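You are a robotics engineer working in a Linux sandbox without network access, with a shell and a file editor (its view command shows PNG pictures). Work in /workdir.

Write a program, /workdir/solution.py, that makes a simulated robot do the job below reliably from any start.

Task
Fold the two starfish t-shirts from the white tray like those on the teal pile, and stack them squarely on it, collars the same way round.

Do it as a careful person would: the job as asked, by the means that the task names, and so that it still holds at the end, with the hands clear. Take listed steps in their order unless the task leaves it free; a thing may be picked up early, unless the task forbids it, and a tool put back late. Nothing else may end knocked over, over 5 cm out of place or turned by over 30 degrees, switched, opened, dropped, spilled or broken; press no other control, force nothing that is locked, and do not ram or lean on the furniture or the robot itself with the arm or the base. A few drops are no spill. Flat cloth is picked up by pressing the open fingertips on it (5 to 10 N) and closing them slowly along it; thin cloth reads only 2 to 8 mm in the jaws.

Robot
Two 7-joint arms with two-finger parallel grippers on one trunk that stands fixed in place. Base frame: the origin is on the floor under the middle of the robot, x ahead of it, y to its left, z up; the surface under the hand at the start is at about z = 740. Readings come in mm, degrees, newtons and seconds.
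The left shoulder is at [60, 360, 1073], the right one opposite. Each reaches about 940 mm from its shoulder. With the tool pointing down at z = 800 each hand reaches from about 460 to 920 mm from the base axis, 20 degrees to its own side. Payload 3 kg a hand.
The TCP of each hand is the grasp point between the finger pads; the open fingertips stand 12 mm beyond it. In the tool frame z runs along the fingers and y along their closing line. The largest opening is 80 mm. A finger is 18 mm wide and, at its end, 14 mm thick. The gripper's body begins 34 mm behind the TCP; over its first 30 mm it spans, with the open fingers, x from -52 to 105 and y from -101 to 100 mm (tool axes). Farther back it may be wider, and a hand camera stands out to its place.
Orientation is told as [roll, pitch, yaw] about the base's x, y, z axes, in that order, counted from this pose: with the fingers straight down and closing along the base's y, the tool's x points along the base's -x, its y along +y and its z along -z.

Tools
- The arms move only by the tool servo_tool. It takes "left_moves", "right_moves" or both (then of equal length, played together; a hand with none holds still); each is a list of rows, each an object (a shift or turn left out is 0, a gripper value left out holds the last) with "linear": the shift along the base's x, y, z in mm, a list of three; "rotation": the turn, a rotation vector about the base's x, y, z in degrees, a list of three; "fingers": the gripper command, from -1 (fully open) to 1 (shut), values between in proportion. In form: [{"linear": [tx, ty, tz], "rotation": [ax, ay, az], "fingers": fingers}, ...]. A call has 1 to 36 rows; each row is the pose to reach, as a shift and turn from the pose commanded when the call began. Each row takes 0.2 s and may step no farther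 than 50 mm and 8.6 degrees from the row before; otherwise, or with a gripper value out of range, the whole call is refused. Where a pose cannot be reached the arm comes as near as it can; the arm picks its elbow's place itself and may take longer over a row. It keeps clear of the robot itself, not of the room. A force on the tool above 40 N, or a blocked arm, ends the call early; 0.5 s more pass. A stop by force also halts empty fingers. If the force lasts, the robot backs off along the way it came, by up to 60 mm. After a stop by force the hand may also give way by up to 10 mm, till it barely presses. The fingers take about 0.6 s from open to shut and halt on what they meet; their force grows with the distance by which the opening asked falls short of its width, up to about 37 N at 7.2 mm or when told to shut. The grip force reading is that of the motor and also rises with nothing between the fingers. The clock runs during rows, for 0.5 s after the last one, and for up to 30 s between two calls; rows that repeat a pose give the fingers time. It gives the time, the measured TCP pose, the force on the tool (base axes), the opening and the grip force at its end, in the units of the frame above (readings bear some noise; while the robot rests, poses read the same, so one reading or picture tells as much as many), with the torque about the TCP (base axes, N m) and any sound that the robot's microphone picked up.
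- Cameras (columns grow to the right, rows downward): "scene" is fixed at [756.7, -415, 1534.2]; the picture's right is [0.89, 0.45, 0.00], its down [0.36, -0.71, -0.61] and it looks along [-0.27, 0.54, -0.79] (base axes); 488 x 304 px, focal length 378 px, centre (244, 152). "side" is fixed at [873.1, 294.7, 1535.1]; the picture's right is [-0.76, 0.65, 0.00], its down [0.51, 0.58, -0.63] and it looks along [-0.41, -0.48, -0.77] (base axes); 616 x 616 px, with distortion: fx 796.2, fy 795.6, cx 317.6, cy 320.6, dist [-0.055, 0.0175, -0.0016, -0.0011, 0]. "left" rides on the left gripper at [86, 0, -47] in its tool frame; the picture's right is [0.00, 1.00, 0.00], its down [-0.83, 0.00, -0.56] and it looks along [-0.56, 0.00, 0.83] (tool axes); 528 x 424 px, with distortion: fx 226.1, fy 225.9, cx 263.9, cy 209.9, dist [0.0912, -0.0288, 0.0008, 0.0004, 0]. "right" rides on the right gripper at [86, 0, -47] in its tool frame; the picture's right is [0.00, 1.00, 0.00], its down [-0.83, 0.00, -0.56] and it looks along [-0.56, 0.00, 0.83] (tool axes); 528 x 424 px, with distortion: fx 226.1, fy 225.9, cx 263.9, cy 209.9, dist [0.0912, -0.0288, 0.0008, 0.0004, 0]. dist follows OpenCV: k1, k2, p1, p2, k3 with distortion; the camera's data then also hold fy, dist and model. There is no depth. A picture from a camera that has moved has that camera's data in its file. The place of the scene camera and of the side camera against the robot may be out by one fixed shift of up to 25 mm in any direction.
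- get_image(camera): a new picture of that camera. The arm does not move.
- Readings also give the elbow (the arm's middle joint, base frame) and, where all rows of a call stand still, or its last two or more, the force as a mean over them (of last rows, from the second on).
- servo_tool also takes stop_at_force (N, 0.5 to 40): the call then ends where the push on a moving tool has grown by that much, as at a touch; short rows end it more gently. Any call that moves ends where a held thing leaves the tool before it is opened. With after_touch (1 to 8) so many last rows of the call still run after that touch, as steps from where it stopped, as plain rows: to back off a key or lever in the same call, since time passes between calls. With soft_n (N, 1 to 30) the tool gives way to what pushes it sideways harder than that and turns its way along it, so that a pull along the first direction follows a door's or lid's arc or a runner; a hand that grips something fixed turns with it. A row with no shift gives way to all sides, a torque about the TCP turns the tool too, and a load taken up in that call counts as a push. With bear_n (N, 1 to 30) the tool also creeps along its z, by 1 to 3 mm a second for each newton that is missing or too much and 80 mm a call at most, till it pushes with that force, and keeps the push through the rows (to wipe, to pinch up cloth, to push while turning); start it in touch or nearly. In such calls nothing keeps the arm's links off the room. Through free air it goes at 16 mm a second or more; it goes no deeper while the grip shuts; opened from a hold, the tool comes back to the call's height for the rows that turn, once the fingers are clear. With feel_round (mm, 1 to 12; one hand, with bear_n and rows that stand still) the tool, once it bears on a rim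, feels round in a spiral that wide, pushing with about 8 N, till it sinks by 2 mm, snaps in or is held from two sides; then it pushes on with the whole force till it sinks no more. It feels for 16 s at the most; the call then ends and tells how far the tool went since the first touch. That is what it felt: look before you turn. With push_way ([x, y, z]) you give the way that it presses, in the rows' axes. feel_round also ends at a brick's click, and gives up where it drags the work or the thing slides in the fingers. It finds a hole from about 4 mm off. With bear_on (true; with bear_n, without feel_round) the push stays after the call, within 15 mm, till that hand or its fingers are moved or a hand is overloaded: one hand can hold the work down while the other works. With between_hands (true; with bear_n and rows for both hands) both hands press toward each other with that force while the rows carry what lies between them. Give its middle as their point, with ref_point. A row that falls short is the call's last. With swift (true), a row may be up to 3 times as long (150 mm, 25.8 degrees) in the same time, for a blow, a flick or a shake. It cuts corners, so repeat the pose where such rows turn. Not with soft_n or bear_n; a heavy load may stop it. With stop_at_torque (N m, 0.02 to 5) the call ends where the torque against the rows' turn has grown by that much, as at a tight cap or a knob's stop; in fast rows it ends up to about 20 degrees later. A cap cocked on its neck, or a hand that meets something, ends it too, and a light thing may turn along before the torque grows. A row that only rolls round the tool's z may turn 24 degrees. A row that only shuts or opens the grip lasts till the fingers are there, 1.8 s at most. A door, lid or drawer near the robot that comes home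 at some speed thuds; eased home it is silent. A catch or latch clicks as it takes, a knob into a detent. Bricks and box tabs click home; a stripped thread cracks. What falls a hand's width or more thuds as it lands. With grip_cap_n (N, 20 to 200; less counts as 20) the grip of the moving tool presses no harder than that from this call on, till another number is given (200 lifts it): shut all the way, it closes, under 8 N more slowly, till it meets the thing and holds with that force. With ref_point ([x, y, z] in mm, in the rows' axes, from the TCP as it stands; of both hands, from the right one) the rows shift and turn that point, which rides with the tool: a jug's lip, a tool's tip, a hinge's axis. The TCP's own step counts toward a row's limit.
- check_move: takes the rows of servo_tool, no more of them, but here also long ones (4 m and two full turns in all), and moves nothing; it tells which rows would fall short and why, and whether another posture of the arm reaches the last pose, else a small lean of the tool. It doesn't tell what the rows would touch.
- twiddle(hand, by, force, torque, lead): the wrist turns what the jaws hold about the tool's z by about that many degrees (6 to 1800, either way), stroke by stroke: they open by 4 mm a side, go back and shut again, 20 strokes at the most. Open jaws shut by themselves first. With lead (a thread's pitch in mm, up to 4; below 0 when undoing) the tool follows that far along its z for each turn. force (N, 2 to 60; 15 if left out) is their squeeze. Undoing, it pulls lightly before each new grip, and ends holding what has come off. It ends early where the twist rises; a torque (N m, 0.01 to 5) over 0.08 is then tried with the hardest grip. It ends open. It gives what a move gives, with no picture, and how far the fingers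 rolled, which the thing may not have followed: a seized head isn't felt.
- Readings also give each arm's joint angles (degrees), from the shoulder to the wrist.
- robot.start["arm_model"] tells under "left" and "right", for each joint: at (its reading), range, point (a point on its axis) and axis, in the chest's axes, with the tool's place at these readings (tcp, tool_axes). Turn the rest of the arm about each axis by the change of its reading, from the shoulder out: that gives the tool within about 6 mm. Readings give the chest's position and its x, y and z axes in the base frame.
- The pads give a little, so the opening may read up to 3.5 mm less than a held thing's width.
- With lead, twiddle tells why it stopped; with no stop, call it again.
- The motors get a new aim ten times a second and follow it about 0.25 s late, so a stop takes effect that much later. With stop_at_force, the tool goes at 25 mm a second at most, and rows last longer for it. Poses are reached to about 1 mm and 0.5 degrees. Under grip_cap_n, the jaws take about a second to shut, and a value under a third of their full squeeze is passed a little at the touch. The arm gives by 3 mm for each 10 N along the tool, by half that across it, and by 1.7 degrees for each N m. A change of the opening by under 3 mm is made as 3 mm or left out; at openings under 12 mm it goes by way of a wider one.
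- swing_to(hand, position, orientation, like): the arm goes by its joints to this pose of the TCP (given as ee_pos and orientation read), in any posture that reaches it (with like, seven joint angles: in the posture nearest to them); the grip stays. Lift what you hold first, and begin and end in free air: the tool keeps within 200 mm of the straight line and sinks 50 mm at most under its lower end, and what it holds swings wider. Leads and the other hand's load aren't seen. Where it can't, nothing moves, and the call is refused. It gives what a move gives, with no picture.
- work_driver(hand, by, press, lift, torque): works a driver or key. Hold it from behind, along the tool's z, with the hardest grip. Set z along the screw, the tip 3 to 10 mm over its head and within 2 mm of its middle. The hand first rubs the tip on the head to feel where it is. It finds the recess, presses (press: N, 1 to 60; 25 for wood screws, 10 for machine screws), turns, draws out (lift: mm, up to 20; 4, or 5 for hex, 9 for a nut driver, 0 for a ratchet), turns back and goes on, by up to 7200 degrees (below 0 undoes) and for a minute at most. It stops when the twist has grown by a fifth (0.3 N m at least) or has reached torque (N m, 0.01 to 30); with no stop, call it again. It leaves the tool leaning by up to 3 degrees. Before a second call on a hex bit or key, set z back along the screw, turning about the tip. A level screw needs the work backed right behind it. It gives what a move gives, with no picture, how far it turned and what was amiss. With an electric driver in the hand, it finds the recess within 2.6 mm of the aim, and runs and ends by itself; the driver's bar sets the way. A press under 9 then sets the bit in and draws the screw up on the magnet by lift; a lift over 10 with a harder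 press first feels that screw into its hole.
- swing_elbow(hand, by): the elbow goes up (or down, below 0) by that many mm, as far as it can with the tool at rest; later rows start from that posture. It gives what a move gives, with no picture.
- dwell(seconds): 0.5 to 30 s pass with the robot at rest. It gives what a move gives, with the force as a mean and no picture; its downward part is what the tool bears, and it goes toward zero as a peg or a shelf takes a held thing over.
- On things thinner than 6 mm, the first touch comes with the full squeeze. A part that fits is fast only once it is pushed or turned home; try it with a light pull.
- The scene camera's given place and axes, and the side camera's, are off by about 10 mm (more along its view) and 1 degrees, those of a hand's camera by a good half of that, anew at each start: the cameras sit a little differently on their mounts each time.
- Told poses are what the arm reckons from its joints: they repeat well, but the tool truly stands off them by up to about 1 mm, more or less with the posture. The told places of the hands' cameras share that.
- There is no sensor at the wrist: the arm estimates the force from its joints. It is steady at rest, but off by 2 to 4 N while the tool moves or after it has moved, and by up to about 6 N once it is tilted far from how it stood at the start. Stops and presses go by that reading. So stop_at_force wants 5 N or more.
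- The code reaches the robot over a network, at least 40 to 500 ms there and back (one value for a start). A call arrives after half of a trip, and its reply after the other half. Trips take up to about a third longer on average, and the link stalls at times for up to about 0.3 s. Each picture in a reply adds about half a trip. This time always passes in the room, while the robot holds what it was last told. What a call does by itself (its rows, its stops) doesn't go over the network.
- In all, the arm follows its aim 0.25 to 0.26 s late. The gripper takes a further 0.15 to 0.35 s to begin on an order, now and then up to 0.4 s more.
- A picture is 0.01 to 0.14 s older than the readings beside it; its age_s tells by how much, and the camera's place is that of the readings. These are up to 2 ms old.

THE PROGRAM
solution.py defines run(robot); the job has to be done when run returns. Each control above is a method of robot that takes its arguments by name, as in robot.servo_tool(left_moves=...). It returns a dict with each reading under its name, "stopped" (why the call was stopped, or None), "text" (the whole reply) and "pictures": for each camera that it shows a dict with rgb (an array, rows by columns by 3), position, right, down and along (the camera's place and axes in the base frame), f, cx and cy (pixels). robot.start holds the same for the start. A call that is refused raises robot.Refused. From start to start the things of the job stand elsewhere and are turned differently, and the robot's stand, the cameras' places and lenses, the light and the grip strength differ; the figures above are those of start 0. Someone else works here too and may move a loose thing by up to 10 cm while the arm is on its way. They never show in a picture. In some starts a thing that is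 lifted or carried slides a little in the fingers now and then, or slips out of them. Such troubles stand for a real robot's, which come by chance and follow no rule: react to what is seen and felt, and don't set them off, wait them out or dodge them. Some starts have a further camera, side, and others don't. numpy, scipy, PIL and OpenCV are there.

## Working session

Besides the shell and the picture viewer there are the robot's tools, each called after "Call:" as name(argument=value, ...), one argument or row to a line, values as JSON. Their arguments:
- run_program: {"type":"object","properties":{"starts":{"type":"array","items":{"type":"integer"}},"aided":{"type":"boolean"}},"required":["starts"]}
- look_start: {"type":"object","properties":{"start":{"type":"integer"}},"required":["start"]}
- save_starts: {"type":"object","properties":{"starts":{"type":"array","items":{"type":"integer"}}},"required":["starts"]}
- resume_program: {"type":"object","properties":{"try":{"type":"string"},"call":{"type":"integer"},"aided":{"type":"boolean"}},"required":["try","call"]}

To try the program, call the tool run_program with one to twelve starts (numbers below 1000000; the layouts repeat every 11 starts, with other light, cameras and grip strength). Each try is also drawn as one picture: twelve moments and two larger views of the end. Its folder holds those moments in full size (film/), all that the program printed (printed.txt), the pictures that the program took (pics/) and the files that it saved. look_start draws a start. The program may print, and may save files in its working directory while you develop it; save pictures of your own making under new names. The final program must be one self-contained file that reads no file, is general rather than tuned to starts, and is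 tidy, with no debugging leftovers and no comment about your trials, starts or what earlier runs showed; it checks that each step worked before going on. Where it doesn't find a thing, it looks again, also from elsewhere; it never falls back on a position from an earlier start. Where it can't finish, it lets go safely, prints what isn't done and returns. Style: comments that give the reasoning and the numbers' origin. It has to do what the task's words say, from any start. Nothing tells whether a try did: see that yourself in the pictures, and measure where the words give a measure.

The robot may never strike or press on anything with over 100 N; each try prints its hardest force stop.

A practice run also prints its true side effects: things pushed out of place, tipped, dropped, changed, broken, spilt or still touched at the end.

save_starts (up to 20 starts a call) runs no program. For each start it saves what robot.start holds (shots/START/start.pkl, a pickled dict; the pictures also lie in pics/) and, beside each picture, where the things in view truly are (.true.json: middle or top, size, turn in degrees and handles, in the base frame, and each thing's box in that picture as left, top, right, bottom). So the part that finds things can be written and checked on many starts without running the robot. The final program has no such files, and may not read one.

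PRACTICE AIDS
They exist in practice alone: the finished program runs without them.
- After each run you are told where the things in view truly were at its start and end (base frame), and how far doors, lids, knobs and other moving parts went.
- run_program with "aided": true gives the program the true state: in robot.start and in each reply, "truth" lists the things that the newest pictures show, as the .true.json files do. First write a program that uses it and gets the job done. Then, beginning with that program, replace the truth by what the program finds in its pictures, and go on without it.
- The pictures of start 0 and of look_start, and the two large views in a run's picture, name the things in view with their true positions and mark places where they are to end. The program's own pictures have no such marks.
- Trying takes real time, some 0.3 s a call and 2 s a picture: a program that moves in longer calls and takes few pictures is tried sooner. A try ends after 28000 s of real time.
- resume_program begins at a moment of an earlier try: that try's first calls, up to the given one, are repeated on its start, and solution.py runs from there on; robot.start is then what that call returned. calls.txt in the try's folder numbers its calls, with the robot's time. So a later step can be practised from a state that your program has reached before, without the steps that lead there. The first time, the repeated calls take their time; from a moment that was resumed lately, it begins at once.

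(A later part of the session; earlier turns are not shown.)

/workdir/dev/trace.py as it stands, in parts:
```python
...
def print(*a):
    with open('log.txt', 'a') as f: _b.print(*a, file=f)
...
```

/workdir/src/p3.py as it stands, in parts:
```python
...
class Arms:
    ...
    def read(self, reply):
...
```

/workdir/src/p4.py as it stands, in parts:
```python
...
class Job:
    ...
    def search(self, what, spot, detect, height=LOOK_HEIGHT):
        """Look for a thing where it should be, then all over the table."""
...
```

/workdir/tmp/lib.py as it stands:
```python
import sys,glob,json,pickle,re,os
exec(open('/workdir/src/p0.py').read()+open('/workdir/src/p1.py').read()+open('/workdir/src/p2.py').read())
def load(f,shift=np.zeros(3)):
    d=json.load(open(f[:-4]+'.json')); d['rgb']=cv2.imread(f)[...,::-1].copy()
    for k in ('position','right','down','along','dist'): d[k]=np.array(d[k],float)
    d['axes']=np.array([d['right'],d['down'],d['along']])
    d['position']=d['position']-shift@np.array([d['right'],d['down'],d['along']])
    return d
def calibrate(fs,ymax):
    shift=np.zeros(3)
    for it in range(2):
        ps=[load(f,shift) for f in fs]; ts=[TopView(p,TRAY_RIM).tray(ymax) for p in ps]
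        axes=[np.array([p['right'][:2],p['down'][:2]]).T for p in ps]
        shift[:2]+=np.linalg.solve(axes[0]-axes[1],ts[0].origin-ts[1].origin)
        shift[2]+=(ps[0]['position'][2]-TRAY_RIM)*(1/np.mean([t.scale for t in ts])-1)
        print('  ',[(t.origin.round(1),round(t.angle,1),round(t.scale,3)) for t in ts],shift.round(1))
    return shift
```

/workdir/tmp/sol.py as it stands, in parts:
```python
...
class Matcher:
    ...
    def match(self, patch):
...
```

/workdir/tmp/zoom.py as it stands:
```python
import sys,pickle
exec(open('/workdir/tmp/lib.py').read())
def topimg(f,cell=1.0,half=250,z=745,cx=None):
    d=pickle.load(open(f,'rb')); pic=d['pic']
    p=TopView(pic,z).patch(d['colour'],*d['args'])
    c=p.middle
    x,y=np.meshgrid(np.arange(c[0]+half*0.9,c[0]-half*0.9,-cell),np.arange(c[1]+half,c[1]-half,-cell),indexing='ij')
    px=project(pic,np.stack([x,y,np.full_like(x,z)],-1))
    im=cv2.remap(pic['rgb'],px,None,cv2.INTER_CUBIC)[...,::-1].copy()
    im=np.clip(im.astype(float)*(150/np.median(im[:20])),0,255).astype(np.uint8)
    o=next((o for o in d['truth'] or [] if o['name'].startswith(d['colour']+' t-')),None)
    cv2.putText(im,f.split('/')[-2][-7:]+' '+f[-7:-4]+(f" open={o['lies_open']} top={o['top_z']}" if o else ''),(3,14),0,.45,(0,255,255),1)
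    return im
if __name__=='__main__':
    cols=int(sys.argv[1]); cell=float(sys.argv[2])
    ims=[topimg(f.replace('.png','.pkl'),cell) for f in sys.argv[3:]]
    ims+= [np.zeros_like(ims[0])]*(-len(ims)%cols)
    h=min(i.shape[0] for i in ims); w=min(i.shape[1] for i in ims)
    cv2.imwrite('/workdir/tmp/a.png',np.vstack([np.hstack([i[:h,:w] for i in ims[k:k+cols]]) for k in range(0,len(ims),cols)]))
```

Call:
run_program(
  starts=[50,51,52,53,54,55,56,57,58,59,60,61],
  aided=true,
)

```text
start 50: the program ran to its end; ended at 401 s after 150 calls; force stops 0; side effects: tee blue is still touched; picture: runs/031_start50/film.png
truly, at the start (base frame, mm): orange t-shirt middle [358.0, -49.0, 780.0], its own corners (two of the hem, then the upper outer ends) [[442.0, -41.0, 751.0], [364.0, -16.0, 746.0], [296.0, 28.0, 747.0], [379.0, -131.0, 751.0]], the middle of its top edge [273.0, -74.0, 755.0], 19% lying open; blue t-shirt middle [791.0, 50.0, 770.0], its own corners (two of the hem, then the upper outer ends) [[839.0, 69.0, 742.0], [823.0, 10.0, 741.0], [799.0, -31.0, 741.0], [761.0, 81.0, 741.0]], the middle of its top edge [801.0, -8.0, 768.0], 20% lying open; t-shirt tray middle [444.0, -56.0, 762.0], turned -99.0 degrees; blue gift tray middle [608.0, 440.0, 755.0], turned -90.0 degrees
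truly, at the end (base frame, mm): orange t-shirt middle [878.0, -234.0, 777.0], its own corners (two of the hem, then the upper outer ends) [[903.0, -322.0, 750.0], [916.0, -239.0, 746.0], [944.0, -157.0, 748.0], [802.0, -273.0, 752.0]], the middle of its top edge [841.0, -158.0, 754.0], 20% lying open; blue t-shirt middle [749.0, -114.0, 934.0], its own corners (two of the hem, then the upper outer ends) [[752.0, -263.0, 1114.0], [740.0, 15.0, 1105.0], [738.0, 38.0, 814.0], [755.0, -290.0, 817.0]], the middle of its top edge [731.0, -108.0, 763.0], 15% lying open; t-shirt tray middle [888.0, -326.0, 762.0], turned 180.0 degrees
end 400.7 3036

start 51: the program ran to its end; ended at 403 s after 168 calls; force stops 0; side effects: tee blue is still touched; picture: runs/031_start51/film.png
truly, at the start (base frame, mm): orange t-shirt middle [397.0, -103.0, 780.0], its own corners (two of the hem, then the upper outer ends) [[481.0, -90.0, 751.0], [401.0, -70.0, 746.0], [330.0, -30.0, 747.0], [423.0, -184.0, 751.0]], the middle of its top edge [314.0, -134.0, 755.0], 19% lying open; blue t-shirt middle [812.0, -107.0, 770.0], its own corners (two of the hem, then the upper outer ends) [[856.0, -78.0, 742.0], [853.0, -140.0, 741.0], [838.0, -184.0, 741.0], [777.0, -82.0, 741.0]], the middle of its top edge [834.0, -162.0, 768.0], 20% lying open; t-shirt tray middle [484.0, -105.0, 762.0], turned -95.0 degrees; blue gift tray middle [608.0, 340.0, 755.0], turned -90.0 degrees
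truly, at the end (base frame, mm): orange t-shirt middle [878.0, -338.0, 776.0], its own corners (two of the hem, then the upper outer ends) [[903.0, -425.0, 750.0], [916.0, -342.0, 746.0], [944.0, -259.0, 748.0], [802.0, -375.0, 751.0]], the middle of its top edge [841.0, -261.0, 754.0], 19% lying open; blue t-shirt middle [555.0, -202.0, 744.0], its own corners (two of the hem, then the upper outer ends) [[354.0, -339.0, 743.0], [363.0, -52.0, 750.0], [659.0, 8.0, 752.0], [634.0, -414.0, 743.0]], the middle of its top edge [716.0, -206.0, 742.0], 94% lying open; t-shirt tray middle [888.0, -428.0, 762.0], turned -180.0 degrees; blue gift tray middle [608.0, 340.0, 755.0], turned -90.0 degrees
end 402.5 3177

start 52: the program ran to its end; ended at 403 s after 180 calls; force stops 0; side effects: tee blue is still touched; picture: runs/031_start52/film.png
truly, at the start (base frame, mm): orange t-shirt middle [379.0, -319.0, 780.0], its own corners (two of the hem, then the upper outer ends) [[454.0, -281.0, 751.0], [373.0, -286.0, 746.0], [293.0, -269.0, 747.0], [428.0, -388.0, 751.0]], the middle of its top edge [309.0, -373.0, 755.0], 19% lying open; blue t-shirt middle [801.0, -167.0, 770.0], its own corners (two of the hem, then the upper outer ends) [[845.0, -139.0, 742.0], [841.0, -200.0, 741.0], [826.0, -244.0, 741.0], [766.0, -142.0, 741.0]], the middle of its top edge [823.0, -222.0, 768.0], 20% lying open; t-shirt tray middle [462.0, -294.0, 762.0], turned -78.0 degrees; blue gift tray middle [608.0, 240.0, 755.0], turned -90.0 degrees
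truly, at the end (base frame, mm): orange t-shirt middle [878.0, -436.0, 776.0], its own corners (two of the hem, then the upper outer ends) [[903.0, -524.0, 750.0], [916.0, -441.0, 746.0], [945.0, -358.0, 748.0], [802.0, -475.0, 751.0]], the middle of its top edge [841.0, -360.0, 754.0], 19% lying open; blue t-shirt middle [259.0, -216.0, 966.0], its own corners (two of the hem, then the upper outer ends) [[281.0, -351.0, 770.0], [238.0, -85.0, 777.0], [270.0, -13.0, 1045.0], [224.0, -401.0, 1037.0]], the middle of its top edge [287.0, -217.0, 1053.0], 17% lying open
end 403.3 3165

start 53: the program ran to its end; ended at 406 s after 181 calls; force stops 0; side effects: tee blue is still touched; picture: runs/031_start53/film.png
truly, at the start (base frame, mm): orange t-shirt middle [373.0, 3.0, 780.0], its own corners (two of the hem, then the upper outer ends) [[457.0, 14.0, 751.0], [378.0, 36.0, 746.0], [307.0, 77.0, 747.0], [397.0, -78.0, 751.0]], the middle of its top edge [289.0, -26.0, 755.0], 19% lying open; blue t-shirt middle [786.0, 52.0, 770.0], its own corners (two of the hem, then the upper outer ends) [[834.0, 73.0, 742.0], [820.0, 13.0, 741.0], [798.0, -28.0, 741.0], [756.0, 83.0, 741.0]], the middle of its top edge [798.0, -5.0, 768.0], 20% lying open; blue gift tray middle [608.0, 440.0, 755.0], turned -90.0 degrees; t-shirt tray middle [460.0, 0.0, 762.0], turned -96.0 degrees
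truly, at the end (base frame, mm): orange t-shirt middle [876.0, -233.0, 776.0], its own corners (two of the hem, then the upper outer ends) [[901.0, -320.0, 750.0], [913.0, -237.0, 746.0], [942.0, -154.0, 747.0], [799.0, -272.0, 751.0]], the middle of its top edge [837.0, -157.0, 754.0], 19% lying open; blue t-shirt middle [672.0, -259.0, 763.0], its own corners (two of the hem, then the upper outer ends) [[484.0, -268.0, 741.0], [608.0, -153.0, 750.0], [712.0, -213.0, 742.0], [742.0, -303.0, 783.0]], the middle of its top edge [738.0, -317.0, 746.0], 27% lying open; t-shirt tray middle [888.0, -324.0, 762.0], turned -180.0 degrees
end 406.4 3271

start 54: the program ran to its end; ended at 402 s after 176 calls; force stops 0; side effects: tee blue is still touched; picture: runs/031_start54/film.png
truly, at the start (base frame, mm): orange t-shirt middle [371.0, -201.0, 780.0], its own corners (two of the hem, then the upper outer ends) [[452.0, -175.0, 751.0], [370.0, -168.0, 746.0], [293.0, -140.0, 747.0], [410.0, -277.0, 751.0]], the middle of its top edge [294.0, -245.0, 755.0], 19% lying open; blue t-shirt middle [800.0, -137.0, 770.0], its own corners (two of the hem, then the upper outer ends) [[841.0, -105.0, 742.0], [843.0, -166.0, 741.0], [831.0, -211.0, 741.0], [763.0, -115.0, 741.0]], the middle of its top edge [826.0, -189.0, 768.0], 20% lying open; t-shirt tray middle [457.0, -189.0, 762.0], turned -86.0 degrees; blue gift tray middle [608.0, 290.0, 755.0], turned -90.0 degrees
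truly, at the end (base frame, mm): orange t-shirt middle [879.0, -386.0, 776.0], its own corners (two of the hem, then the upper outer ends) [[904.0, -474.0, 750.0], [917.0, -391.0, 746.0], [946.0, -308.0, 748.0], [803.0, -424.0, 751.0]], the middle of its top edge [842.0, -310.0, 754.0], 19% lying open; blue t-shirt middle [261.0, -172.0, 951.0], its own corners (two of the hem, then the upper outer ends) [[274.0, -311.0, 757.0], [273.0, -39.0, 755.0], [278.0, 30.0, 1033.0], [227.0, -359.0, 1021.0]], the middle of its top edge [295.0, -171.0, 1067.0], 16% lying open
end 401.7 3238

start 55: the program ran to its end; ended at 402 s after 162 calls; force stops 0; side effects: none; picture: runs/031_start55/film.png
truly, at the start (base frame, mm): orange t-shirt middle [366.0, -182.0, 780.0], its own corners (two of the hem, then the upper outer ends) [[451.0, -179.0, 751.0], [374.0, -150.0, 746.0], [308.0, -102.0, 747.0], [383.0, -265.0, 751.0]], the middle of its top edge [281.0, -203.0, 755.0], 19% lying open; blue t-shirt middle [805.0, -101.0, 770.0], its own corners (two of the hem, then the upper outer ends) [[844.0, -67.0, 742.0], [849.0, -128.0, 741.0], [840.0, -174.0, 741.0], [767.0, -81.0, 741.0]], the middle of its top edge [834.0, -152.0, 768.0], 20% lying open; t-shirt tray middle [452.0, -193.0, 762.0], turned -102.0 degrees; blue gift tray middle [608.0, 340.0, 755.0], turned -90.0 degrees
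truly, at the end (base frame, mm): orange t-shirt middle [877.0, -338.0, 776.0], its own corners (two of the hem, then the upper outer ends) [[903.0, -426.0, 750.0], [916.0, -343.0, 746.0], [943.0, -260.0, 748.0], [802.0, -376.0, 751.0]], the middle of its top edge [840.0, -262.0, 754.0], 19% lying open; blue t-shirt middle [547.0, -204.0, 743.0], its own corners (two of the hem, then the upper outer ends) [[347.0, -338.0, 752.0], [349.0, -62.0, 742.0], [642.0, 18.0, 743.0], [631.0, -398.0, 741.0]], the middle of its top edge [720.0, -208.0, 742.0], 98% lying open; t-shirt tray middle [888.0, -429.0, 762.0], turned -180.0 degrees; blue gift tray middle [608.0, 340.0, 755.0], turned -90.0 degrees
end 402.3 3079

start 56: the program ran to its end; ended at 402 s after 165 calls; force stops 0; side effects: tee blue is still touched; picture: runs/031_start56/film.png
truly, at the start (base frame, mm): orange t-shirt middle [398.0, -178.0, 780.0], its own corners (two of the hem, then the upper outer ends) [[483.0, -176.0, 751.0], [407.0, -146.0, 746.0], [341.0, -97.0, 747.0], [414.0, -261.0, 751.0]], the middle of its top edge [312.0, -197.0, 755.0], 19% lying open; blue t-shirt middle [809.0, -132.0, 770.0], its own corners (two of the hem, then the upper outer ends) [[854.0, -106.0, 742.0], [847.0, -167.0, 741.0], [829.0, -210.0, 741.0], [775.0, -105.0, 741.0]], the middle of its top edge [828.0, -188.0, 768.0], 20% lying open; t-shirt tray middle [484.0, -190.0, 762.0], turned -102.0 degrees; blue gift tray middle [608.0, 290.0, 755.0], turned -90.0 degrees
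truly, at the end (base frame, mm): orange t-shirt middle [879.0, -383.0, 776.0], its own corners (two of the hem, then the upper outer ends) [[904.0, -471.0, 750.0], [917.0, -388.0, 746.0], [945.0, -304.0, 748.0], [803.0, -421.0, 751.0]], the middle of its top edge [842.0, -307.0, 754.0], 19% lying open; blue t-shirt middle [243.0, -167.0, 954.0], its own corners (two of the hem, then the upper outer ends) [[212.0, -307.0, 760.0], [209.0, -24.0, 766.0], [270.0, 32.0, 1034.0], [280.0, -358.0, 1021.0]], the middle of its top edge [291.0, -168.0, 1066.0], 25% lying open
end 401.4 3216

start 57: the program ran to its end; ended at 401 s after 186 calls; force stops 0; side effects: tee tray was pushed out of place; tee blue is still touched; picture: runs/031_start57/film.png
truly, at the start (base frame, mm): orange t-shirt middle [392.0, -329.0, 780.0], its own corners (two of the hem, then the upper outer ends) [[467.0, -291.0, 751.0], [385.0, -296.0, 746.0], [305.0, -280.0, 747.0], [441.0, -397.0, 751.0]], the middle of its top edge [322.0, -383.0, 755.0], 19% lying open; blue t-shirt middle [827.0, -184.0, 770.0], its own corners (two of the hem, then the upper outer ends) [[877.0, -169.0, 742.0], [857.0, -227.0, 741.0], [830.0, -265.0, 741.0], [800.0, -151.0, 741.0]], the middle of its top edge [833.0, -243.0, 768.0], 20% lying open; t-shirt tray middle [474.0, -303.0, 762.0], turned -77.0 degrees; blue gift tray middle [608.0, 240.0, 755.0], turned -90.0 degrees
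truly, at the end (base frame, mm): orange t-shirt middle [879.0, -441.0, 776.0], its own corners (two of the hem, then the upper outer ends) [[903.0, -528.0, 750.0], [916.0, -446.0, 746.0], [946.0, -363.0, 748.0], [803.0, -479.0, 751.0]], the middle of its top edge [842.0, -364.0, 754.0], 19% lying open; blue t-shirt middle [506.0, -226.0, 744.0], its own corners (two of the hem, then the upper outer ends) [[308.0, -353.0, 755.0], [314.0, -81.0, 742.0], [577.0, -82.0, 741.0], [598.0, -395.0, 741.0]], the middle of its top edge [671.0, -225.0, 742.0], 89% lying open; t-shirt tray middle [889.0, -532.0, 762.0], turned 180.0 degrees; blue gift tray middle [608.0, 240.0, 755.0], turned -90.0 degrees
end 400.9 3257

start 58: the program ran to its end; ended at 402 s after 170 calls; force stops 0; side effects: none; picture: runs/031_start58/film.png
truly, at the start (base frame, mm): orange t-shirt middle [383.0, -241.0, 780.0], its own corners (two of the hem, then the upper outer ends) [[467.0, -236.0, 751.0], [390.0, -209.0, 746.0], [323.0, -162.0, 746.0], [401.0, -324.0, 751.0]], the middle of its top edge [297.0, -264.0, 755.0], 19% lying open; blue t-shirt middle [818.0, -176.0, 770.0], its own corners (two of the hem, then the upper outer ends) [[870.0, -172.0, 742.0], [837.0, -224.0, 741.0], [802.0, -255.0, 741.0], [799.0, -137.0, 741.0]], the middle of its top edge [810.0, -234.0, 768.0], 20% lying open; blue gift tray middle [608.0, 240.0, 755.0], turned -90.0 degrees; t-shirt tray middle [469.0, -251.0, 762.0], turned -101.0 degrees
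truly, at the end (base frame, mm): orange t-shirt middle [880.0, -434.0, 777.0], its own corners (two of the hem, then the upper outer ends) [[903.0, -521.0, 750.0], [916.0, -438.0, 746.0], [946.0, -356.0, 747.0], [802.0, -472.0, 751.0]], the middle of its top edge [842.0, -357.0, 754.0], 19% lying open; blue t-shirt middle [544.0, -222.0, 743.0], its own corners (two of the hem, then the upper outer ends) [[347.0, -369.0, 743.0], [348.0, -91.0, 748.0], [618.0, -4.0, 741.0], [644.0, -441.0, 746.0]], the middle of its top edge [714.0, -216.0, 742.0], 99% lying open; blue gift tray middle [608.0, 240.0, 755.0], turned -90.0 degrees
end 400.2 3145

start 59: the program ran to its end; ended at 400 s after 152 calls; force stops 0; side effects: tee blue is still touched; picture: runs/031_start59/film.png
truly, at the start (base frame, mm): orange t-shirt middle [363.0, -37.0, 780.0], its own corners (two of the hem, then the upper outer ends) [[440.0, -4.0, 751.0], [359.0, -4.0, 746.0], [280.0, 16.0, 747.0], [409.0, -109.0, 751.0]], the middle of its top edge [290.0, -88.0, 755.0], 19% lying open; blue t-shirt middle [791.0, 49.0, 770.0], its own corners (two of the hem, then the upper outer ends) [[839.0, 67.0, 742.0], [823.0, 8.0, 741.0], [799.0, -32.0, 741.0], [762.0, 81.0, 741.0]], the middle of its top edge [800.0, -9.0, 768.0], 20% lying open; blue gift tray middle [608.0, 440.0, 755.0], turned -90.0 degrees; t-shirt tray middle [447.0, -17.0, 762.0], turned -80.0 degrees
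truly, at the end (base frame, mm): orange t-shirt middle [880.0, -231.0, 776.0], its own corners (two of the hem, then the upper outer ends) [[904.0, -319.0, 750.0], [917.0, -236.0, 746.0], [946.0, -153.0, 748.0], [803.0, -269.0, 751.0]], the middle of its top edge [843.0, -154.0, 754.0], 19% lying open; blue t-shirt middle [549.0, -129.0, 743.0], its own corners (two of the hem, then the upper outer ends) [[350.0, -274.0, 742.0], [351.0, 5.0, 752.0], [647.0, 94.0, 742.0], [643.0, -345.0, 750.0]], the middle of its top edge [719.0, -134.0, 742.0], 96% lying open
end 400.2 3049

start 60: the program ran to its end; ended at 401 s after 169 calls; force stops 0; side effects: tee blue is still touched; picture: runs/031_start60/film.png
truly, at the start (base frame, mm): orange t-shirt middle [391.0, -185.0, 780.0], its own corners (two of the hem, then the upper outer ends) [[460.0, -137.0, 751.0], [380.0, -153.0, 746.0], [299.0, -148.0, 746.0], [449.0, -246.0, 751.0]], the middle of its top edge [329.0, -249.0, 755.0], 19% lying open; blue t-shirt middle [780.0, -72.0, 770.0], its own corners (two of the hem, then the upper outer ends) [[827.0, -50.0, 742.0], [815.0, -110.0, 741.0], [794.0, -151.0, 741.0], [749.0, -42.0, 741.0]], the middle of its top edge [794.0, -129.0, 768.0], 20% lying open; t-shirt tray middle [469.0, -148.0, 762.0], turned -69.0 degrees; blue gift tray middle [608.0, 340.0, 755.0], turned -90.0 degrees
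truly, at the end (base frame, mm): orange t-shirt middle [878.0, -341.0, 776.0], its own corners (two of the hem, then the upper outer ends) [[902.0, -428.0, 750.0], [915.0, -346.0, 746.0], [944.0, -263.0, 748.0], [802.0, -378.0, 751.0]], the middle of its top edge [841.0, -264.0, 754.0], 19% lying open; blue t-shirt middle [556.0, -201.0, 744.0], its own corners (two of the hem, then the upper outer ends) [[376.0, -341.0, 746.0], [389.0, -71.0, 742.0], [658.0, 3.0, 741.0], [642.0, -416.0, 750.0]], the middle of its top edge [728.0, -205.0, 742.0], 94% lying open
end 400.4 3337

start 61: the program ran to its end; ended at 398 s after 182 calls; force stops 0; side effects: none; picture: runs/031_start61/film.png
truly, at the start (base frame, mm): orange t-shirt middle [358.0, -49.0, 780.0], its own corners (two of the hem, then the upper outer ends) [[442.0, -41.0, 751.0], [364.0, -16.0, 746.0], [296.0, 28.0, 747.0], [379.0, -131.0, 751.0]], the middle of its top edge [273.0, -74.0, 755.0], 19% lying open; blue t-shirt middle [791.0, 50.0, 770.0], its own corners (two of the hem, then the upper outer ends) [[839.0, 69.0, 742.0], [823.0, 10.0, 741.0], [799.0, -31.0, 741.0], [761.0, 81.0, 741.0]], the middle of its top edge [801.0, -8.0, 768.0], 20% lying open; blue gift tray middle [608.0, 440.0, 755.0], turned -90.0 degrees; t-shirt tray middle [444.0, -56.0, 762.0], turned -99.0 degrees
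truly, at the end (base frame, mm): orange t-shirt middle [877.0, -240.0, 776.0], its own corners (two of the hem, then the upper outer ends) [[901.0, -328.0, 750.0], [915.0, -245.0, 746.0], [943.0, -162.0, 748.0], [801.0, -278.0, 750.0]], the middle of its top edge [840.0, -164.0, 754.0], 19% lying open; blue t-shirt middle [566.0, -110.0, 746.0], its own corners (two of the hem, then the upper outer ends) [[371.0, -251.0, 743.0], [375.0, 36.0, 745.0], [649.0, 81.0, 743.0], [654.0, -329.0, 741.0]], the middle of its top edge [710.0, -114.0, 742.0], 88% lying open; t-shirt tray middle [888.0, -330.0, 762.0], turned -180.0 degrees; blue gift tray middle [608.0, 440.0, 755.0], turned -90.0 degrees
end 397.7 3301
```

```bash
cd /workdir; cat > tmp/story.py <<'E'
import sys,re,glob
for lf in sorted(glob.glob(f'runs/{sys.argv[1]}_*/log.txt')):
    out=[]; t=0; v=0; last=''; var=''
    for l in open(lf):
        m=re.search(r' t=\s*([\d.]+) dt',l)
        if m:
            t=float(m[1]); w=l.split()[1]
            for k,s in (('draw_out','D'),('shake_out','S'),('fold_side','side'),('fold_in_half','half'),('turn_round','turn'),('slide_pile','push'),('lay_on_pile','PILE'),('take_off','OFF'),('slide_tray','tray')):
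                if k in w:
                    if last!=s and not (s=='S' and 'draw_out' in w): out.append(s); last=s
                    break
        m=re.match(r'  VIEW (\d+) (\w+)',l)
        if m: v=int(m[1]); col=m[2]
        m=re.match(r'  LIE ov=([\d.]+) s=\S+ up=(\w+) at \S.*ang=(\S+) fold=(\S+),(\S+)',l)
        if m: out.append(f"[{v}:{m[1][2:4]}{'U' if m[2]=='True' else ''}{'' if m[5]=='400' else 'c'} {m[3]}]"); last=''
        m=re.match(r'  FLAT (\w+)',l)
        if m: out.append('FLAT' if m[1]=='True' else 'nf')
        m=re.match(r'  VARIANT (\w+)',l)
        if m: var=m[1]
        m=re.match(r'  LAY depth (\d+) line (\S+)',l)
        if m: out.append(var or {'335':'sh','367':'hem','295':'dg','395':'sl','355':'ss'}[m[1]]); last=''; var=''
        if l.startswith('Setback') or l.startswith('Not done'): out.append(f'<{l[9:50].strip()} t={t:.0f}>'); last=''
    print(lf.split('/')[1].split('start')[1],' '.join(out),f't={t:.0f}\n')
E
python3 tmp/story.py 031; cat > tmp/var.py <<'E'
import sys,re,glob,collections
res=collections.defaultdict(list)
for lf in sorted(glob.glob(f'runs/{sys.argv[1]}_*/log.txt')):
    var=None; prev='-'; kind='-'
    for l in open(lf):
        m=re.match(r'  VIEW (\d+)',l)
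        if m: v=int(m[1])
        m=re.match(r'  VARIANT (\w+)',l)
        if m: var=m[1]
        m=re.match(r'  LAY depth (\d+)',l)
        if m and m[1]!='335': prev={'367':'hem','295':'dg','395':'sl','355':'ss'}[m[1]]; var=None
        m=re.match(r'  FLAT (\w+) ov=(\S+) s=(\S+).*ang=\S+ (\[.*?\]) (\[.*\])',l)
        if m and var:
            res[var].append((lf.split('/')[1][-2:],v,prev,m[1],m[2],m[3],m[4],m[5])); var=None; prev='F' if m[1]=='True' else 'nf'
for k,r in res.items():
    print(k,sum(x[3]=='True' for x in r),len(r))
    for x in sorted(r,key=lambda x:x[2]): print('   ',*x)
E
python3 tmp/var.py 031
```

```text
50 tray [2:45Uc 117] D S dg [6:82Uc -39] S dg [8:97c 1] hem [9:93 2] nf lean [10:97 1] FLAT back1 [11:96 1] nf back2 [12:97 3] FLAT leanback [13:97 -3] nf lowlean [14:97 3] FLAT lean [15:97 -0] FLAT hem t=401

51 tray [2:44Uc 177] D S dg [6:96c 1] nf hem [7:96c 2] nf back1 [8:95c 4] hem [9:96c -1] nf back2 [10:96 2] FLAT leanback [11:95 0] FLAT hem [12:97c -2] nf lowlean [13:98 2] FLAT lean [14:98 0] FLAT hem [15:95 -1] nf back1 [16:96 3] FLAT back2 t=402

52 tray [1:47Uc 2] D S dg [5:92c -110] sl [6:93 -124] sl [7:93Uc -124] back2 [8:96c -3] nf hem [9:94 1] nf leanback [10:97 0] FLAT lowlean [11:96 1] FLAT hem [12:96c -2] nf lean [13:97 1] FLAT back1 [14:96 -1] FLAT hem [15:96c 2] nf back2 [16:97 2] FLAT leanback t=403

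53 tray [2:48c 88] D S dg [6:70c -162] S dg [8:93c -138] sl [9:94 -131] sl [10:93U -125] leanback [11:95c -3] nf hem [12:96c -1] nf lowlean [13:96 -0] FLAT lean [14:97 -2] FLAT hem [15:94 -2] nf back1 [16:95 1] FLAT back2 [17:97c 1] FLAT hem <stopped in row 7 (left hand): the held th t=385> [19:68Uc 170] S t=406

54 tray [1:45Uc 160] D S dg [5:87Uc 41] sl [6:93 -125] sl [7:93U -123] lowlean [8:94c -1] nf hem [9:93c -2] nf lean [10:96 0] nf back1 [11:92 2] nf back2 [12:97c 5] nf hem [13:96c -3] nf leanback [14:97 2] FLAT lowlean [15:98 0] FLAT hem [16:94 1] nf lean t=402

55 tray [2:45Uc 178] D S dg [6:89Uc 159] lean [7:94c 5] nf hem [8:94c 0] nf back1 [9:94c 5] nf hem [10:95c -1] nf ss [11:98Uc 110] sl [12:95c 84] back2 [13:96 0] FLAT leanback [14:96 1] FLAT hem [15:94 -2] nf lowlean [16:97 0] FLAT t=402

56 tray [1:46Uc 123] D S dg [5:93c -3] hem [6:94 1] nf back1 [7:95c 2] FLAT back2 [8:96 -1] FLAT hem [9:94 -1] nf leanback [10:97 3] FLAT lowlean [11:97 2] FLAT hem [12:95 2] nf lean [13:97 0] FLAT back1 [14:96 2] FLAT hem [15:94 -2] nf back2 t=401

57 tray [1:47Uc 136] D S <the shirt hangs too short for the other h t=76> [6:53Uc -96] D S dg [10:85c 134] S dg [12:92c -85] sl [13:92 85] back2 [14:97 -2] FLAT leanback [15:96 0] FLAT hem [16:93 1] nf lowlean [17:95 0] nf lean [18:96 0] nf back1 [19:96c 2] nf hem [20:96c -2] nf t=401

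58 tray [1:47Uc -19] D S dg [5:93c 2] hem [6:92 -1] nf leanback [7:96 1] FLAT lowlean [8:96 2] nf lean [9:95 3] nf back1 [10:95c 5] nf hem [11:93 -0] nf back2 [12:96 1] FLAT leanback [13:95 2] FLAT hem [14:93 1] nf lowlean [15:96 1] FLAT lean [16:97 1] FLAT t=400

59 tray [2:45Uc 108] D S dg [6:95c 9] hem [7:95c 1] nf lowlean [8:97c 2] FLAT lean [9:96 2] FLAT hem [10:96c -1] nf back1 [11:95 3] FLAT back2 [12:96 4] FLAT hem [13:96c 0] nf leanback [14:97 -0] FLAT lowlean [15:97 0] FLAT t=400

60 tray [2:44Uc 14] D S dg [6:96c -94] sl [7:95 -126] sl [8:93Uc -126] lean [9:95c -5] nf hem [10:84c 80] S dg [12:95c -8] hem [13:95 3] nf back1 [14:94c -1] nf hem [15:95 1] nf back2 [16:97 -0] FLAT leanback [17:96 -1] FLAT t=400

61 tray [2:47Uc 116] D S dg [6:95c 7] hem [7:94 2] nf back1 [8:95c 5] nf hem [9:95 2] nf back2 [10:96 4] FLAT leanback [11:94 2] nf lowlean [12:96 0] FLAT lean [13:97 -2] nf back1 [14:94c -2] hem [15:95 1] nf back2 [16:96 -1] FLAT leanback [17:93 -0] nf lowlean t=398

lean 8 14
    50 15 F True 0.974 0.994 [7, 2, 9, 9, 1, 2] [2, 6]
    51 14 F True 0.984 0.995 [4, 3, 3, 3, 3, 3] [2, 2]
    53 14 F True 0.971 0.988 [5, 6, 6, 2, 4, 6] [6, 2]
    58 16 F True 0.975 0.989 [4, 4, 8, 3, 2, 3] [2, 3]
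    59 9 F True 0.968 0.984 [3, 5, 8, 6, 2, 6] [10, 5]
    61 13 F False 0.972 0.997 [17, 4, 3, 4, 1, 3] [7, 5]
    55 7 dg False 0.881 0.940 [17, 12, 16, 26, 8, 7] [40, 44]
    50 10 hem True 0.977 0.993 [3, 2, 4, 6, 3, 8] [5, 2]
    52 13 hem True 0.976 0.997 [3, 5, 4, 5, 4, 12] [6, 1]
    54 10 hem False 0.965 0.989 [9, 3, 22, 2, 4, 7] [5, 4]
    56 13 hem True 0.977 0.988 [2, 3, 11, 3, 2, 8] [7, 1]
    57 18 nf False 0.965 0.976 [4, 4, 9, 6, 3, 7] [1, 18]
    58 9 nf False 0.958 0.984 [4, 6, 22, 6, 3, 6] [9, 4]
    60 9 sl False 0.913 0.937 [13, 10, 11, 11, 8, 7] [36, 30]
back1 6 13
    50 11 F False 0.967 0.993 [5, 2, 6, 9, 2, 4] [5, 16]
    52 14 F True 0.964 0.980 [8, 5, 7, 9, 2, 5] [8, 5]
    56 14 F True 0.967 0.977 [5, 9, 5, 12, 3, 4] [3, 8]
    51 16 hem True 0.966 0.983 [8, 3, 2, 9, 4, 5] [2, 6]
    53 16 hem True 0.959 0.972 [6, 4, 9, 10, 2, 7] [7, 7]
    55 9 hem False 0.915 0.966 [13, 7, 11, 28, 7, 4] [17, 23]
    56 7 hem True 0.954 0.972 [6, 4, 21, 10, 4, 7] [5, 5]
    59 11 hem True 0.951 0.973 [9, 3, 10, 13, 4, 5] [10, 11]
    60 14 hem False 0.924 0.960 [17, 4, 10, 10, 5, 12] [17, 12]
    61 8 hem False 0.928 0.978 [10, 4, 3, 30, 4, 6] [8, 24]
    54 11 nf False 0.928 0.967 [10, 13, 13, 17, 3, 10] [15, 15]
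    57 19 nf False 0.943 0.974 [12, 6, 3, 15, 5, 5] [8, 32]
    58 10 nf False 0.935 0.973 [7, 7, 6, 24, 3, 7] [8, 19]
back2 12 14
    53 17 F True 0.971 0.982 [6, 4, 9, 11, 2, 6] [1, 6]
    56 8 F True 0.966 0.964 [4, 7, 8, 6, 3, 4] [5, 3]
    59 12 F True 0.961 0.982 [8, 3, 10, 10, 3, 7] [4, 9]
    51 10 hem True 0.964 0.992 [3, 5, 8, 8, 4, 2] [5, 7]
    52 16 hem True 0.976 0.985 [7, 4, 4, 6, 1, 4] [5, 5]
    58 12 hem True 0.968 0.976 [6, 4, 15, 4, 2, 4] [9, 6]
    60 16 hem True 0.971 0.983 [7, 4, 9, 7, 2, 3] [3, 5]
    61 10 hem True 0.969 0.982 [4, 4, 5, 7, 2, 4] [3, 5]
    61 16 hem True 0.967 0.985 [11, 2, 3, 7, 4, 7] [2, 3]
    50 12 nf True 0.970 0.989 [6, 4, 11, 8, 2, 4] [5, 9]
    54 12 nf False 0.952 0.978 [4, 8, 3, 18, 4, 6] [7, 17]
    52 8 sl False 0.866 0.950 [30, 12, 19, 26, 4, 5] [55, 49]
    55 13 sl True 0.963 0.981 [5, 7, 4, 12, 3, 3] [4, 5]
    57 14 sl True 0.970 0.977 [8, 7, 4, 3, 2, 9] [5, 4]
leanback 10 14
    50 13 F False 0.971 0.995 [9, 3, 4, 10, 2, 3] [5, 14]
    51 11 F True 0.955 0.975 [10, 4, 4, 14, 2, 5] [9, 11]
    55 14 F True 0.963 0.979 [5, 5, 4, 12, 4, 6] [3, 4]
    57 15 F True 0.966 0.968 [5, 7, 4, 6, 3, 4] [5, 7]
    58 13 F True 0.955 0.971 [6, 9, 5, 12, 4, 6] [7, 11]
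    60 17 F True 0.968 0.978 [6, 4, 6, 9, 1, 3] [4, 3]
    61 11 F False 0.943 0.978 [12, 8, 6, 16, 2, 4] [9, 16]
    61 17 F False 0.935 0.977 [19, 9, 4, 18, 1, 2] [13, 18]
    52 10 hem True 0.971 0.972 [4, 10, 8, 5, 4, 3] [5, 2]
    54 14 hem True 0.975 0.980 [3, 4, 4, 2, 5, 3] [4, 1]
    56 10 hem True 0.971 0.972 [3, 4, 11, 3, 4, 3] [7, 6]
    58 7 hem True 0.966 0.982 [8, 5, 17, 7, 2, 3] [6, 3]
    59 14 hem True 0.970 0.982 [6, 1, 8, 8, 4, 3] [1, 8]
    53 11 sl False 0.873 0.946 [22, 11, 5, 24, 5, 11] [49, 44]
lowlean 11 14
    52 11 F True 0.966 0.980 [6, 10, 3, 10, 2, 5] [5, 7]
    54 15 F True 0.981 0.986 [2, 5, 5, 2, 5, 4] [3, 3]
    56 11 F True 0.978 0.986 [4, 4, 11, 4, 2, 3] [5, 4]
    58 8 F False 0.964 0.978 [5, 5, 21, 4, 2, 2] [8, 4]
    59 15 F True 0.974 0.998 [3, 3, 5, 12, 2, 5] [3, 7]
    51 13 hem True 0.981 0.986 [2, 3, 4, 6, 2, 4] [3, 4]
    53 13 hem True 0.968 0.978 [6, 7, 19, 3, 5, 7] [5, 4]
    55 16 hem True 0.978 0.991 [4, 1, 4, 4, 3, 7] [1, 2]
    57 17 hem False 0.958 0.973 [3, 8, 5, 5, 4, 13] [3, 17]
    58 15 hem True 0.969 0.983 [4, 6, 9, 7, 3, 3] [7, 6]
    59 8 hem True 0.976 0.986 [3, 3, 6, 9, 3, 4] [6, 3]
    50 14 nf True 0.971 0.994 [6, 4, 7, 10, 2, 3] [4, 10]
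    61 12 nf True 0.967 0.985 [15, 5, 3, 3, 2, 6] [3, 5]
    54 8 sl False 0.888 0.941 [18, 13, 7, 16, 8, 19] [41, 35]
```

```bash
cd /workdir; R=runs/031_start; python3 tmp/zoom.py 5 1.3 ${R}51/v013.png ${R}53/v013.png ${R}55/v016.png ${R}57/v017.png ${R}58/v015.png ${R}59/v008.png ${R}50/v014.png ${R}61/v012.png ${R}58/v008.png ${R}54/v008.png ${R}51/v010.png ${R}52/v016.png ${R}58/v012.png ${R}60/v016.png ${R}61/v010.png ${R}61/v016.png ${R}55/v013.png ${R}57/v014.png ${R}52/v008.png ${R}55/v007.png
```

```text
(no output)
```

View /workdir/tmp/a.png

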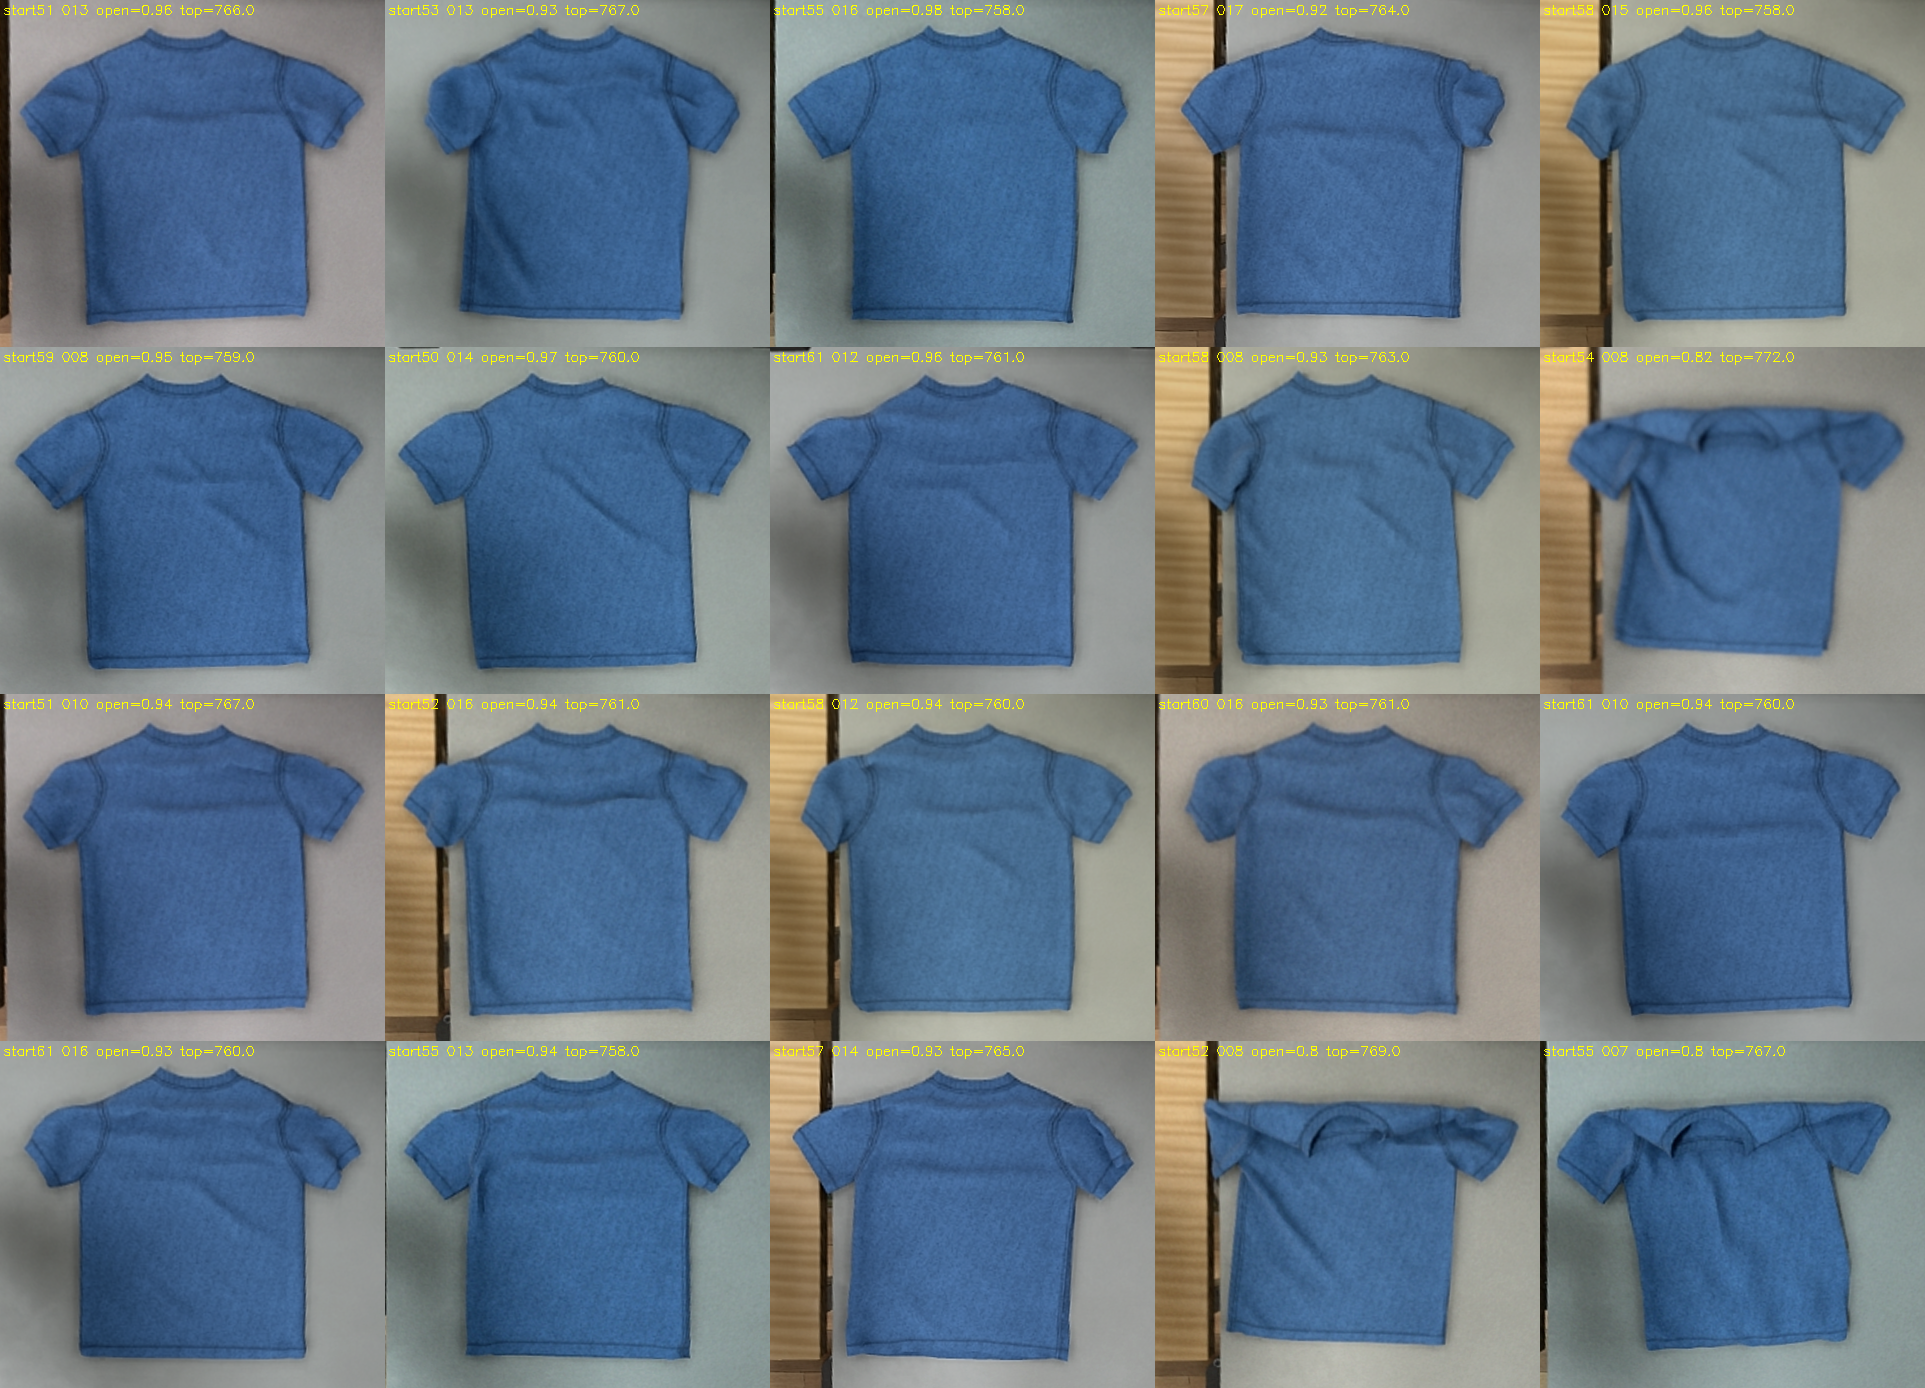

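```bash
cd /workdir; python3 - <<'E'
import glob,re,pickle,numpy as np
for lf in sorted(glob.glob('runs/0[23]*_start*/log.txt')):
    w=lf.split('/')[1]
    if w[:3] not in ('020','021','022','023','031'): continue
    L=open(lf).read()
    tr=re.findall(r'TRAY \(array\(\[(.*?)\]\)',L)
    tr=[np.array(t.replace(',',' ').split(),float) for t in tr]
    teal=set(re.findall(r'T teal \[(\S+), (\S+), 750',L))
    bl=re.search(r'VIEW \d+ blue area=\d+ at \[(.*?)\]',L)
    st=int(w.split('start')[1])
    print(w,st%11,[t.astype(int).tolist() for t in tr[:1]+tr[4:8]],bl and bl[1],len(teal), re.findall(r'Setback: (.{0,25})',L)[:3] if 'tray' in ''.join(re.findall(r'Setback: (.*)',L)) else '')
E
```

```text
020_start26 4 [[547, 1], [578, 6], [447, -15], [446, -17], [447, -17]] None 0 ['the tray moved between tw', 'the right hand is empty', 'the right hand is empty']
020_start27 5 [[471, -145], [464, -149], [467, -150], [885, -429]] None 0 
020_start28 6 [[437, -61], [443, -55], [444, -55], [885, -330]] 799.  51. 0 
020_start29 7 [[484, -105], [480, -103], [484, -103], [887, -420]]  822. -106. 0 
020_start30 8 [[454, -287], [460, -294], [461, -293], [887, -523]] None 0 
020_start31 9 [[460, 0], [463, 2], [460, 1], [887, -328]] 796.  55. 0 
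020_start32 10 [[458, -187], [456, -187], [457, -187], [887, -472]]  808. -136. 0 
020_start33 0 [[442, -192], [451, -193], [452, -192], [887, -424]] None 0 
020_start34 1 [[491, -188], [482, -190], [481, -190], [884, -478]]  815. -133. 0 
020_start35 2 [[467, -302], [474, -301], [475, -300], [888, -519]]  835. -184. 0 
020_start36 3 [[462, -254], [466, -248], [466, -248], [884, -524]] None 0 
020_start37 4 [[542, -2], [484, -26], [541, -2], [451, -12], [575, 4]] None 0 ['the tray moved between tw', 'the tray moved between tw', 'the tray moved between tw']
021_start0 0 [] None 0 
021_start1 1 [] None 0 
021_start2 2 [] None 0 
021_start3 3 [] None 0 
022_start0 0 [] None 0 
022_start1 1 [] None 0 
022_start2 2 [] None 0 
023_start38 5 [[467, -147], [466, -147], [467, -147], [884, -425]] 785. -67. 0 
023_start39 6 [[445, -51], [442, -56], [442, -56], [887, -324]] 797.  54. 0 
023_start40 7 [[487, -97], [480, -101], [482, -102], [885, -419], [885, -421]]  818. -103. 0 
023_start41 8 [[463, -286], [460, -293], [460, -292], [883, -521]]  803. -166. 0 
023_start42 9 [[452, 9], [458, 1], [456, 1], [885, -323], [884, -325]] 789.  57. 0 
023_start43 10 [[455, -181], [454, -185], [455, -185], [886, -468], [884, -470]]  804. -134. 0 
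023_start44 0 [[448, -198], [451, -192], [450, -192], [885, -429]]  808. -100. 0 
023_start45 1 [[482, -198], [480, -189], [482, -189], [887, -475]]  813. -133. 0 
023_start46 2 [[468, -304], [472, -303], [472, -302], [886, -523]]  831. -184. 0 
023_start47 3 [[473, -240], [467, -247], [466, -246], [886, -517], [884, -519]]  821. -173. 0 
023_start48 4 [[446, -11], [446, -17], [446, -18], [883, -326]] 795.  52. 0 
023_start49 5 [[468, -155], [465, -147], [468, -147], [885, -421]] 786. -67. 0 
031_start50 6 [[444, -65], [442, -55], [445, -55], [888, -322]] 801.  61. 0 
031_start51 7 [[477, -103], [481, -105], [481, -105], [884, -425]]  817. -101. 0 
031_start52 8 [[463, -295], [459, -292], [459, -291], [885, -524]]  806. -162. 0 
031_start53 9 [[453, 1], [459, 2], [459, 2], [887, -320]] 795.  71. 0 
031_start54 10 [[453, -193], [452, -189], [456, -189], [886, -477]]  806. -135. 0 
031_start55 0 [[452, -199], [451, -193], [451, -193], [887, -428]] 812. -96. 0 
031_start56 1 [[484, -194], [484, -189], [484, -188], [887, -472]]  817. -130. 0 
031_start57 2 [[466, -301], [470, -304], [471, -303], [885, -531]]  833. -182. 0 
031_start58 3 [[472, -246], [470, -249], [469, -248], [888, -522]]  827. -169. 0 
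031_start59 4 [[441, -10], [446, -15], [446, -16], [886, -318]] 798.  63. 0 
031_start60 5 [[470, -154], [466, -150], [467, -149], [886, -429]] 786. -64. 0 
031_start61 6 [[433, -61], [439, -57], [441, -56], [885, -328]] 797.  59. 0 
```

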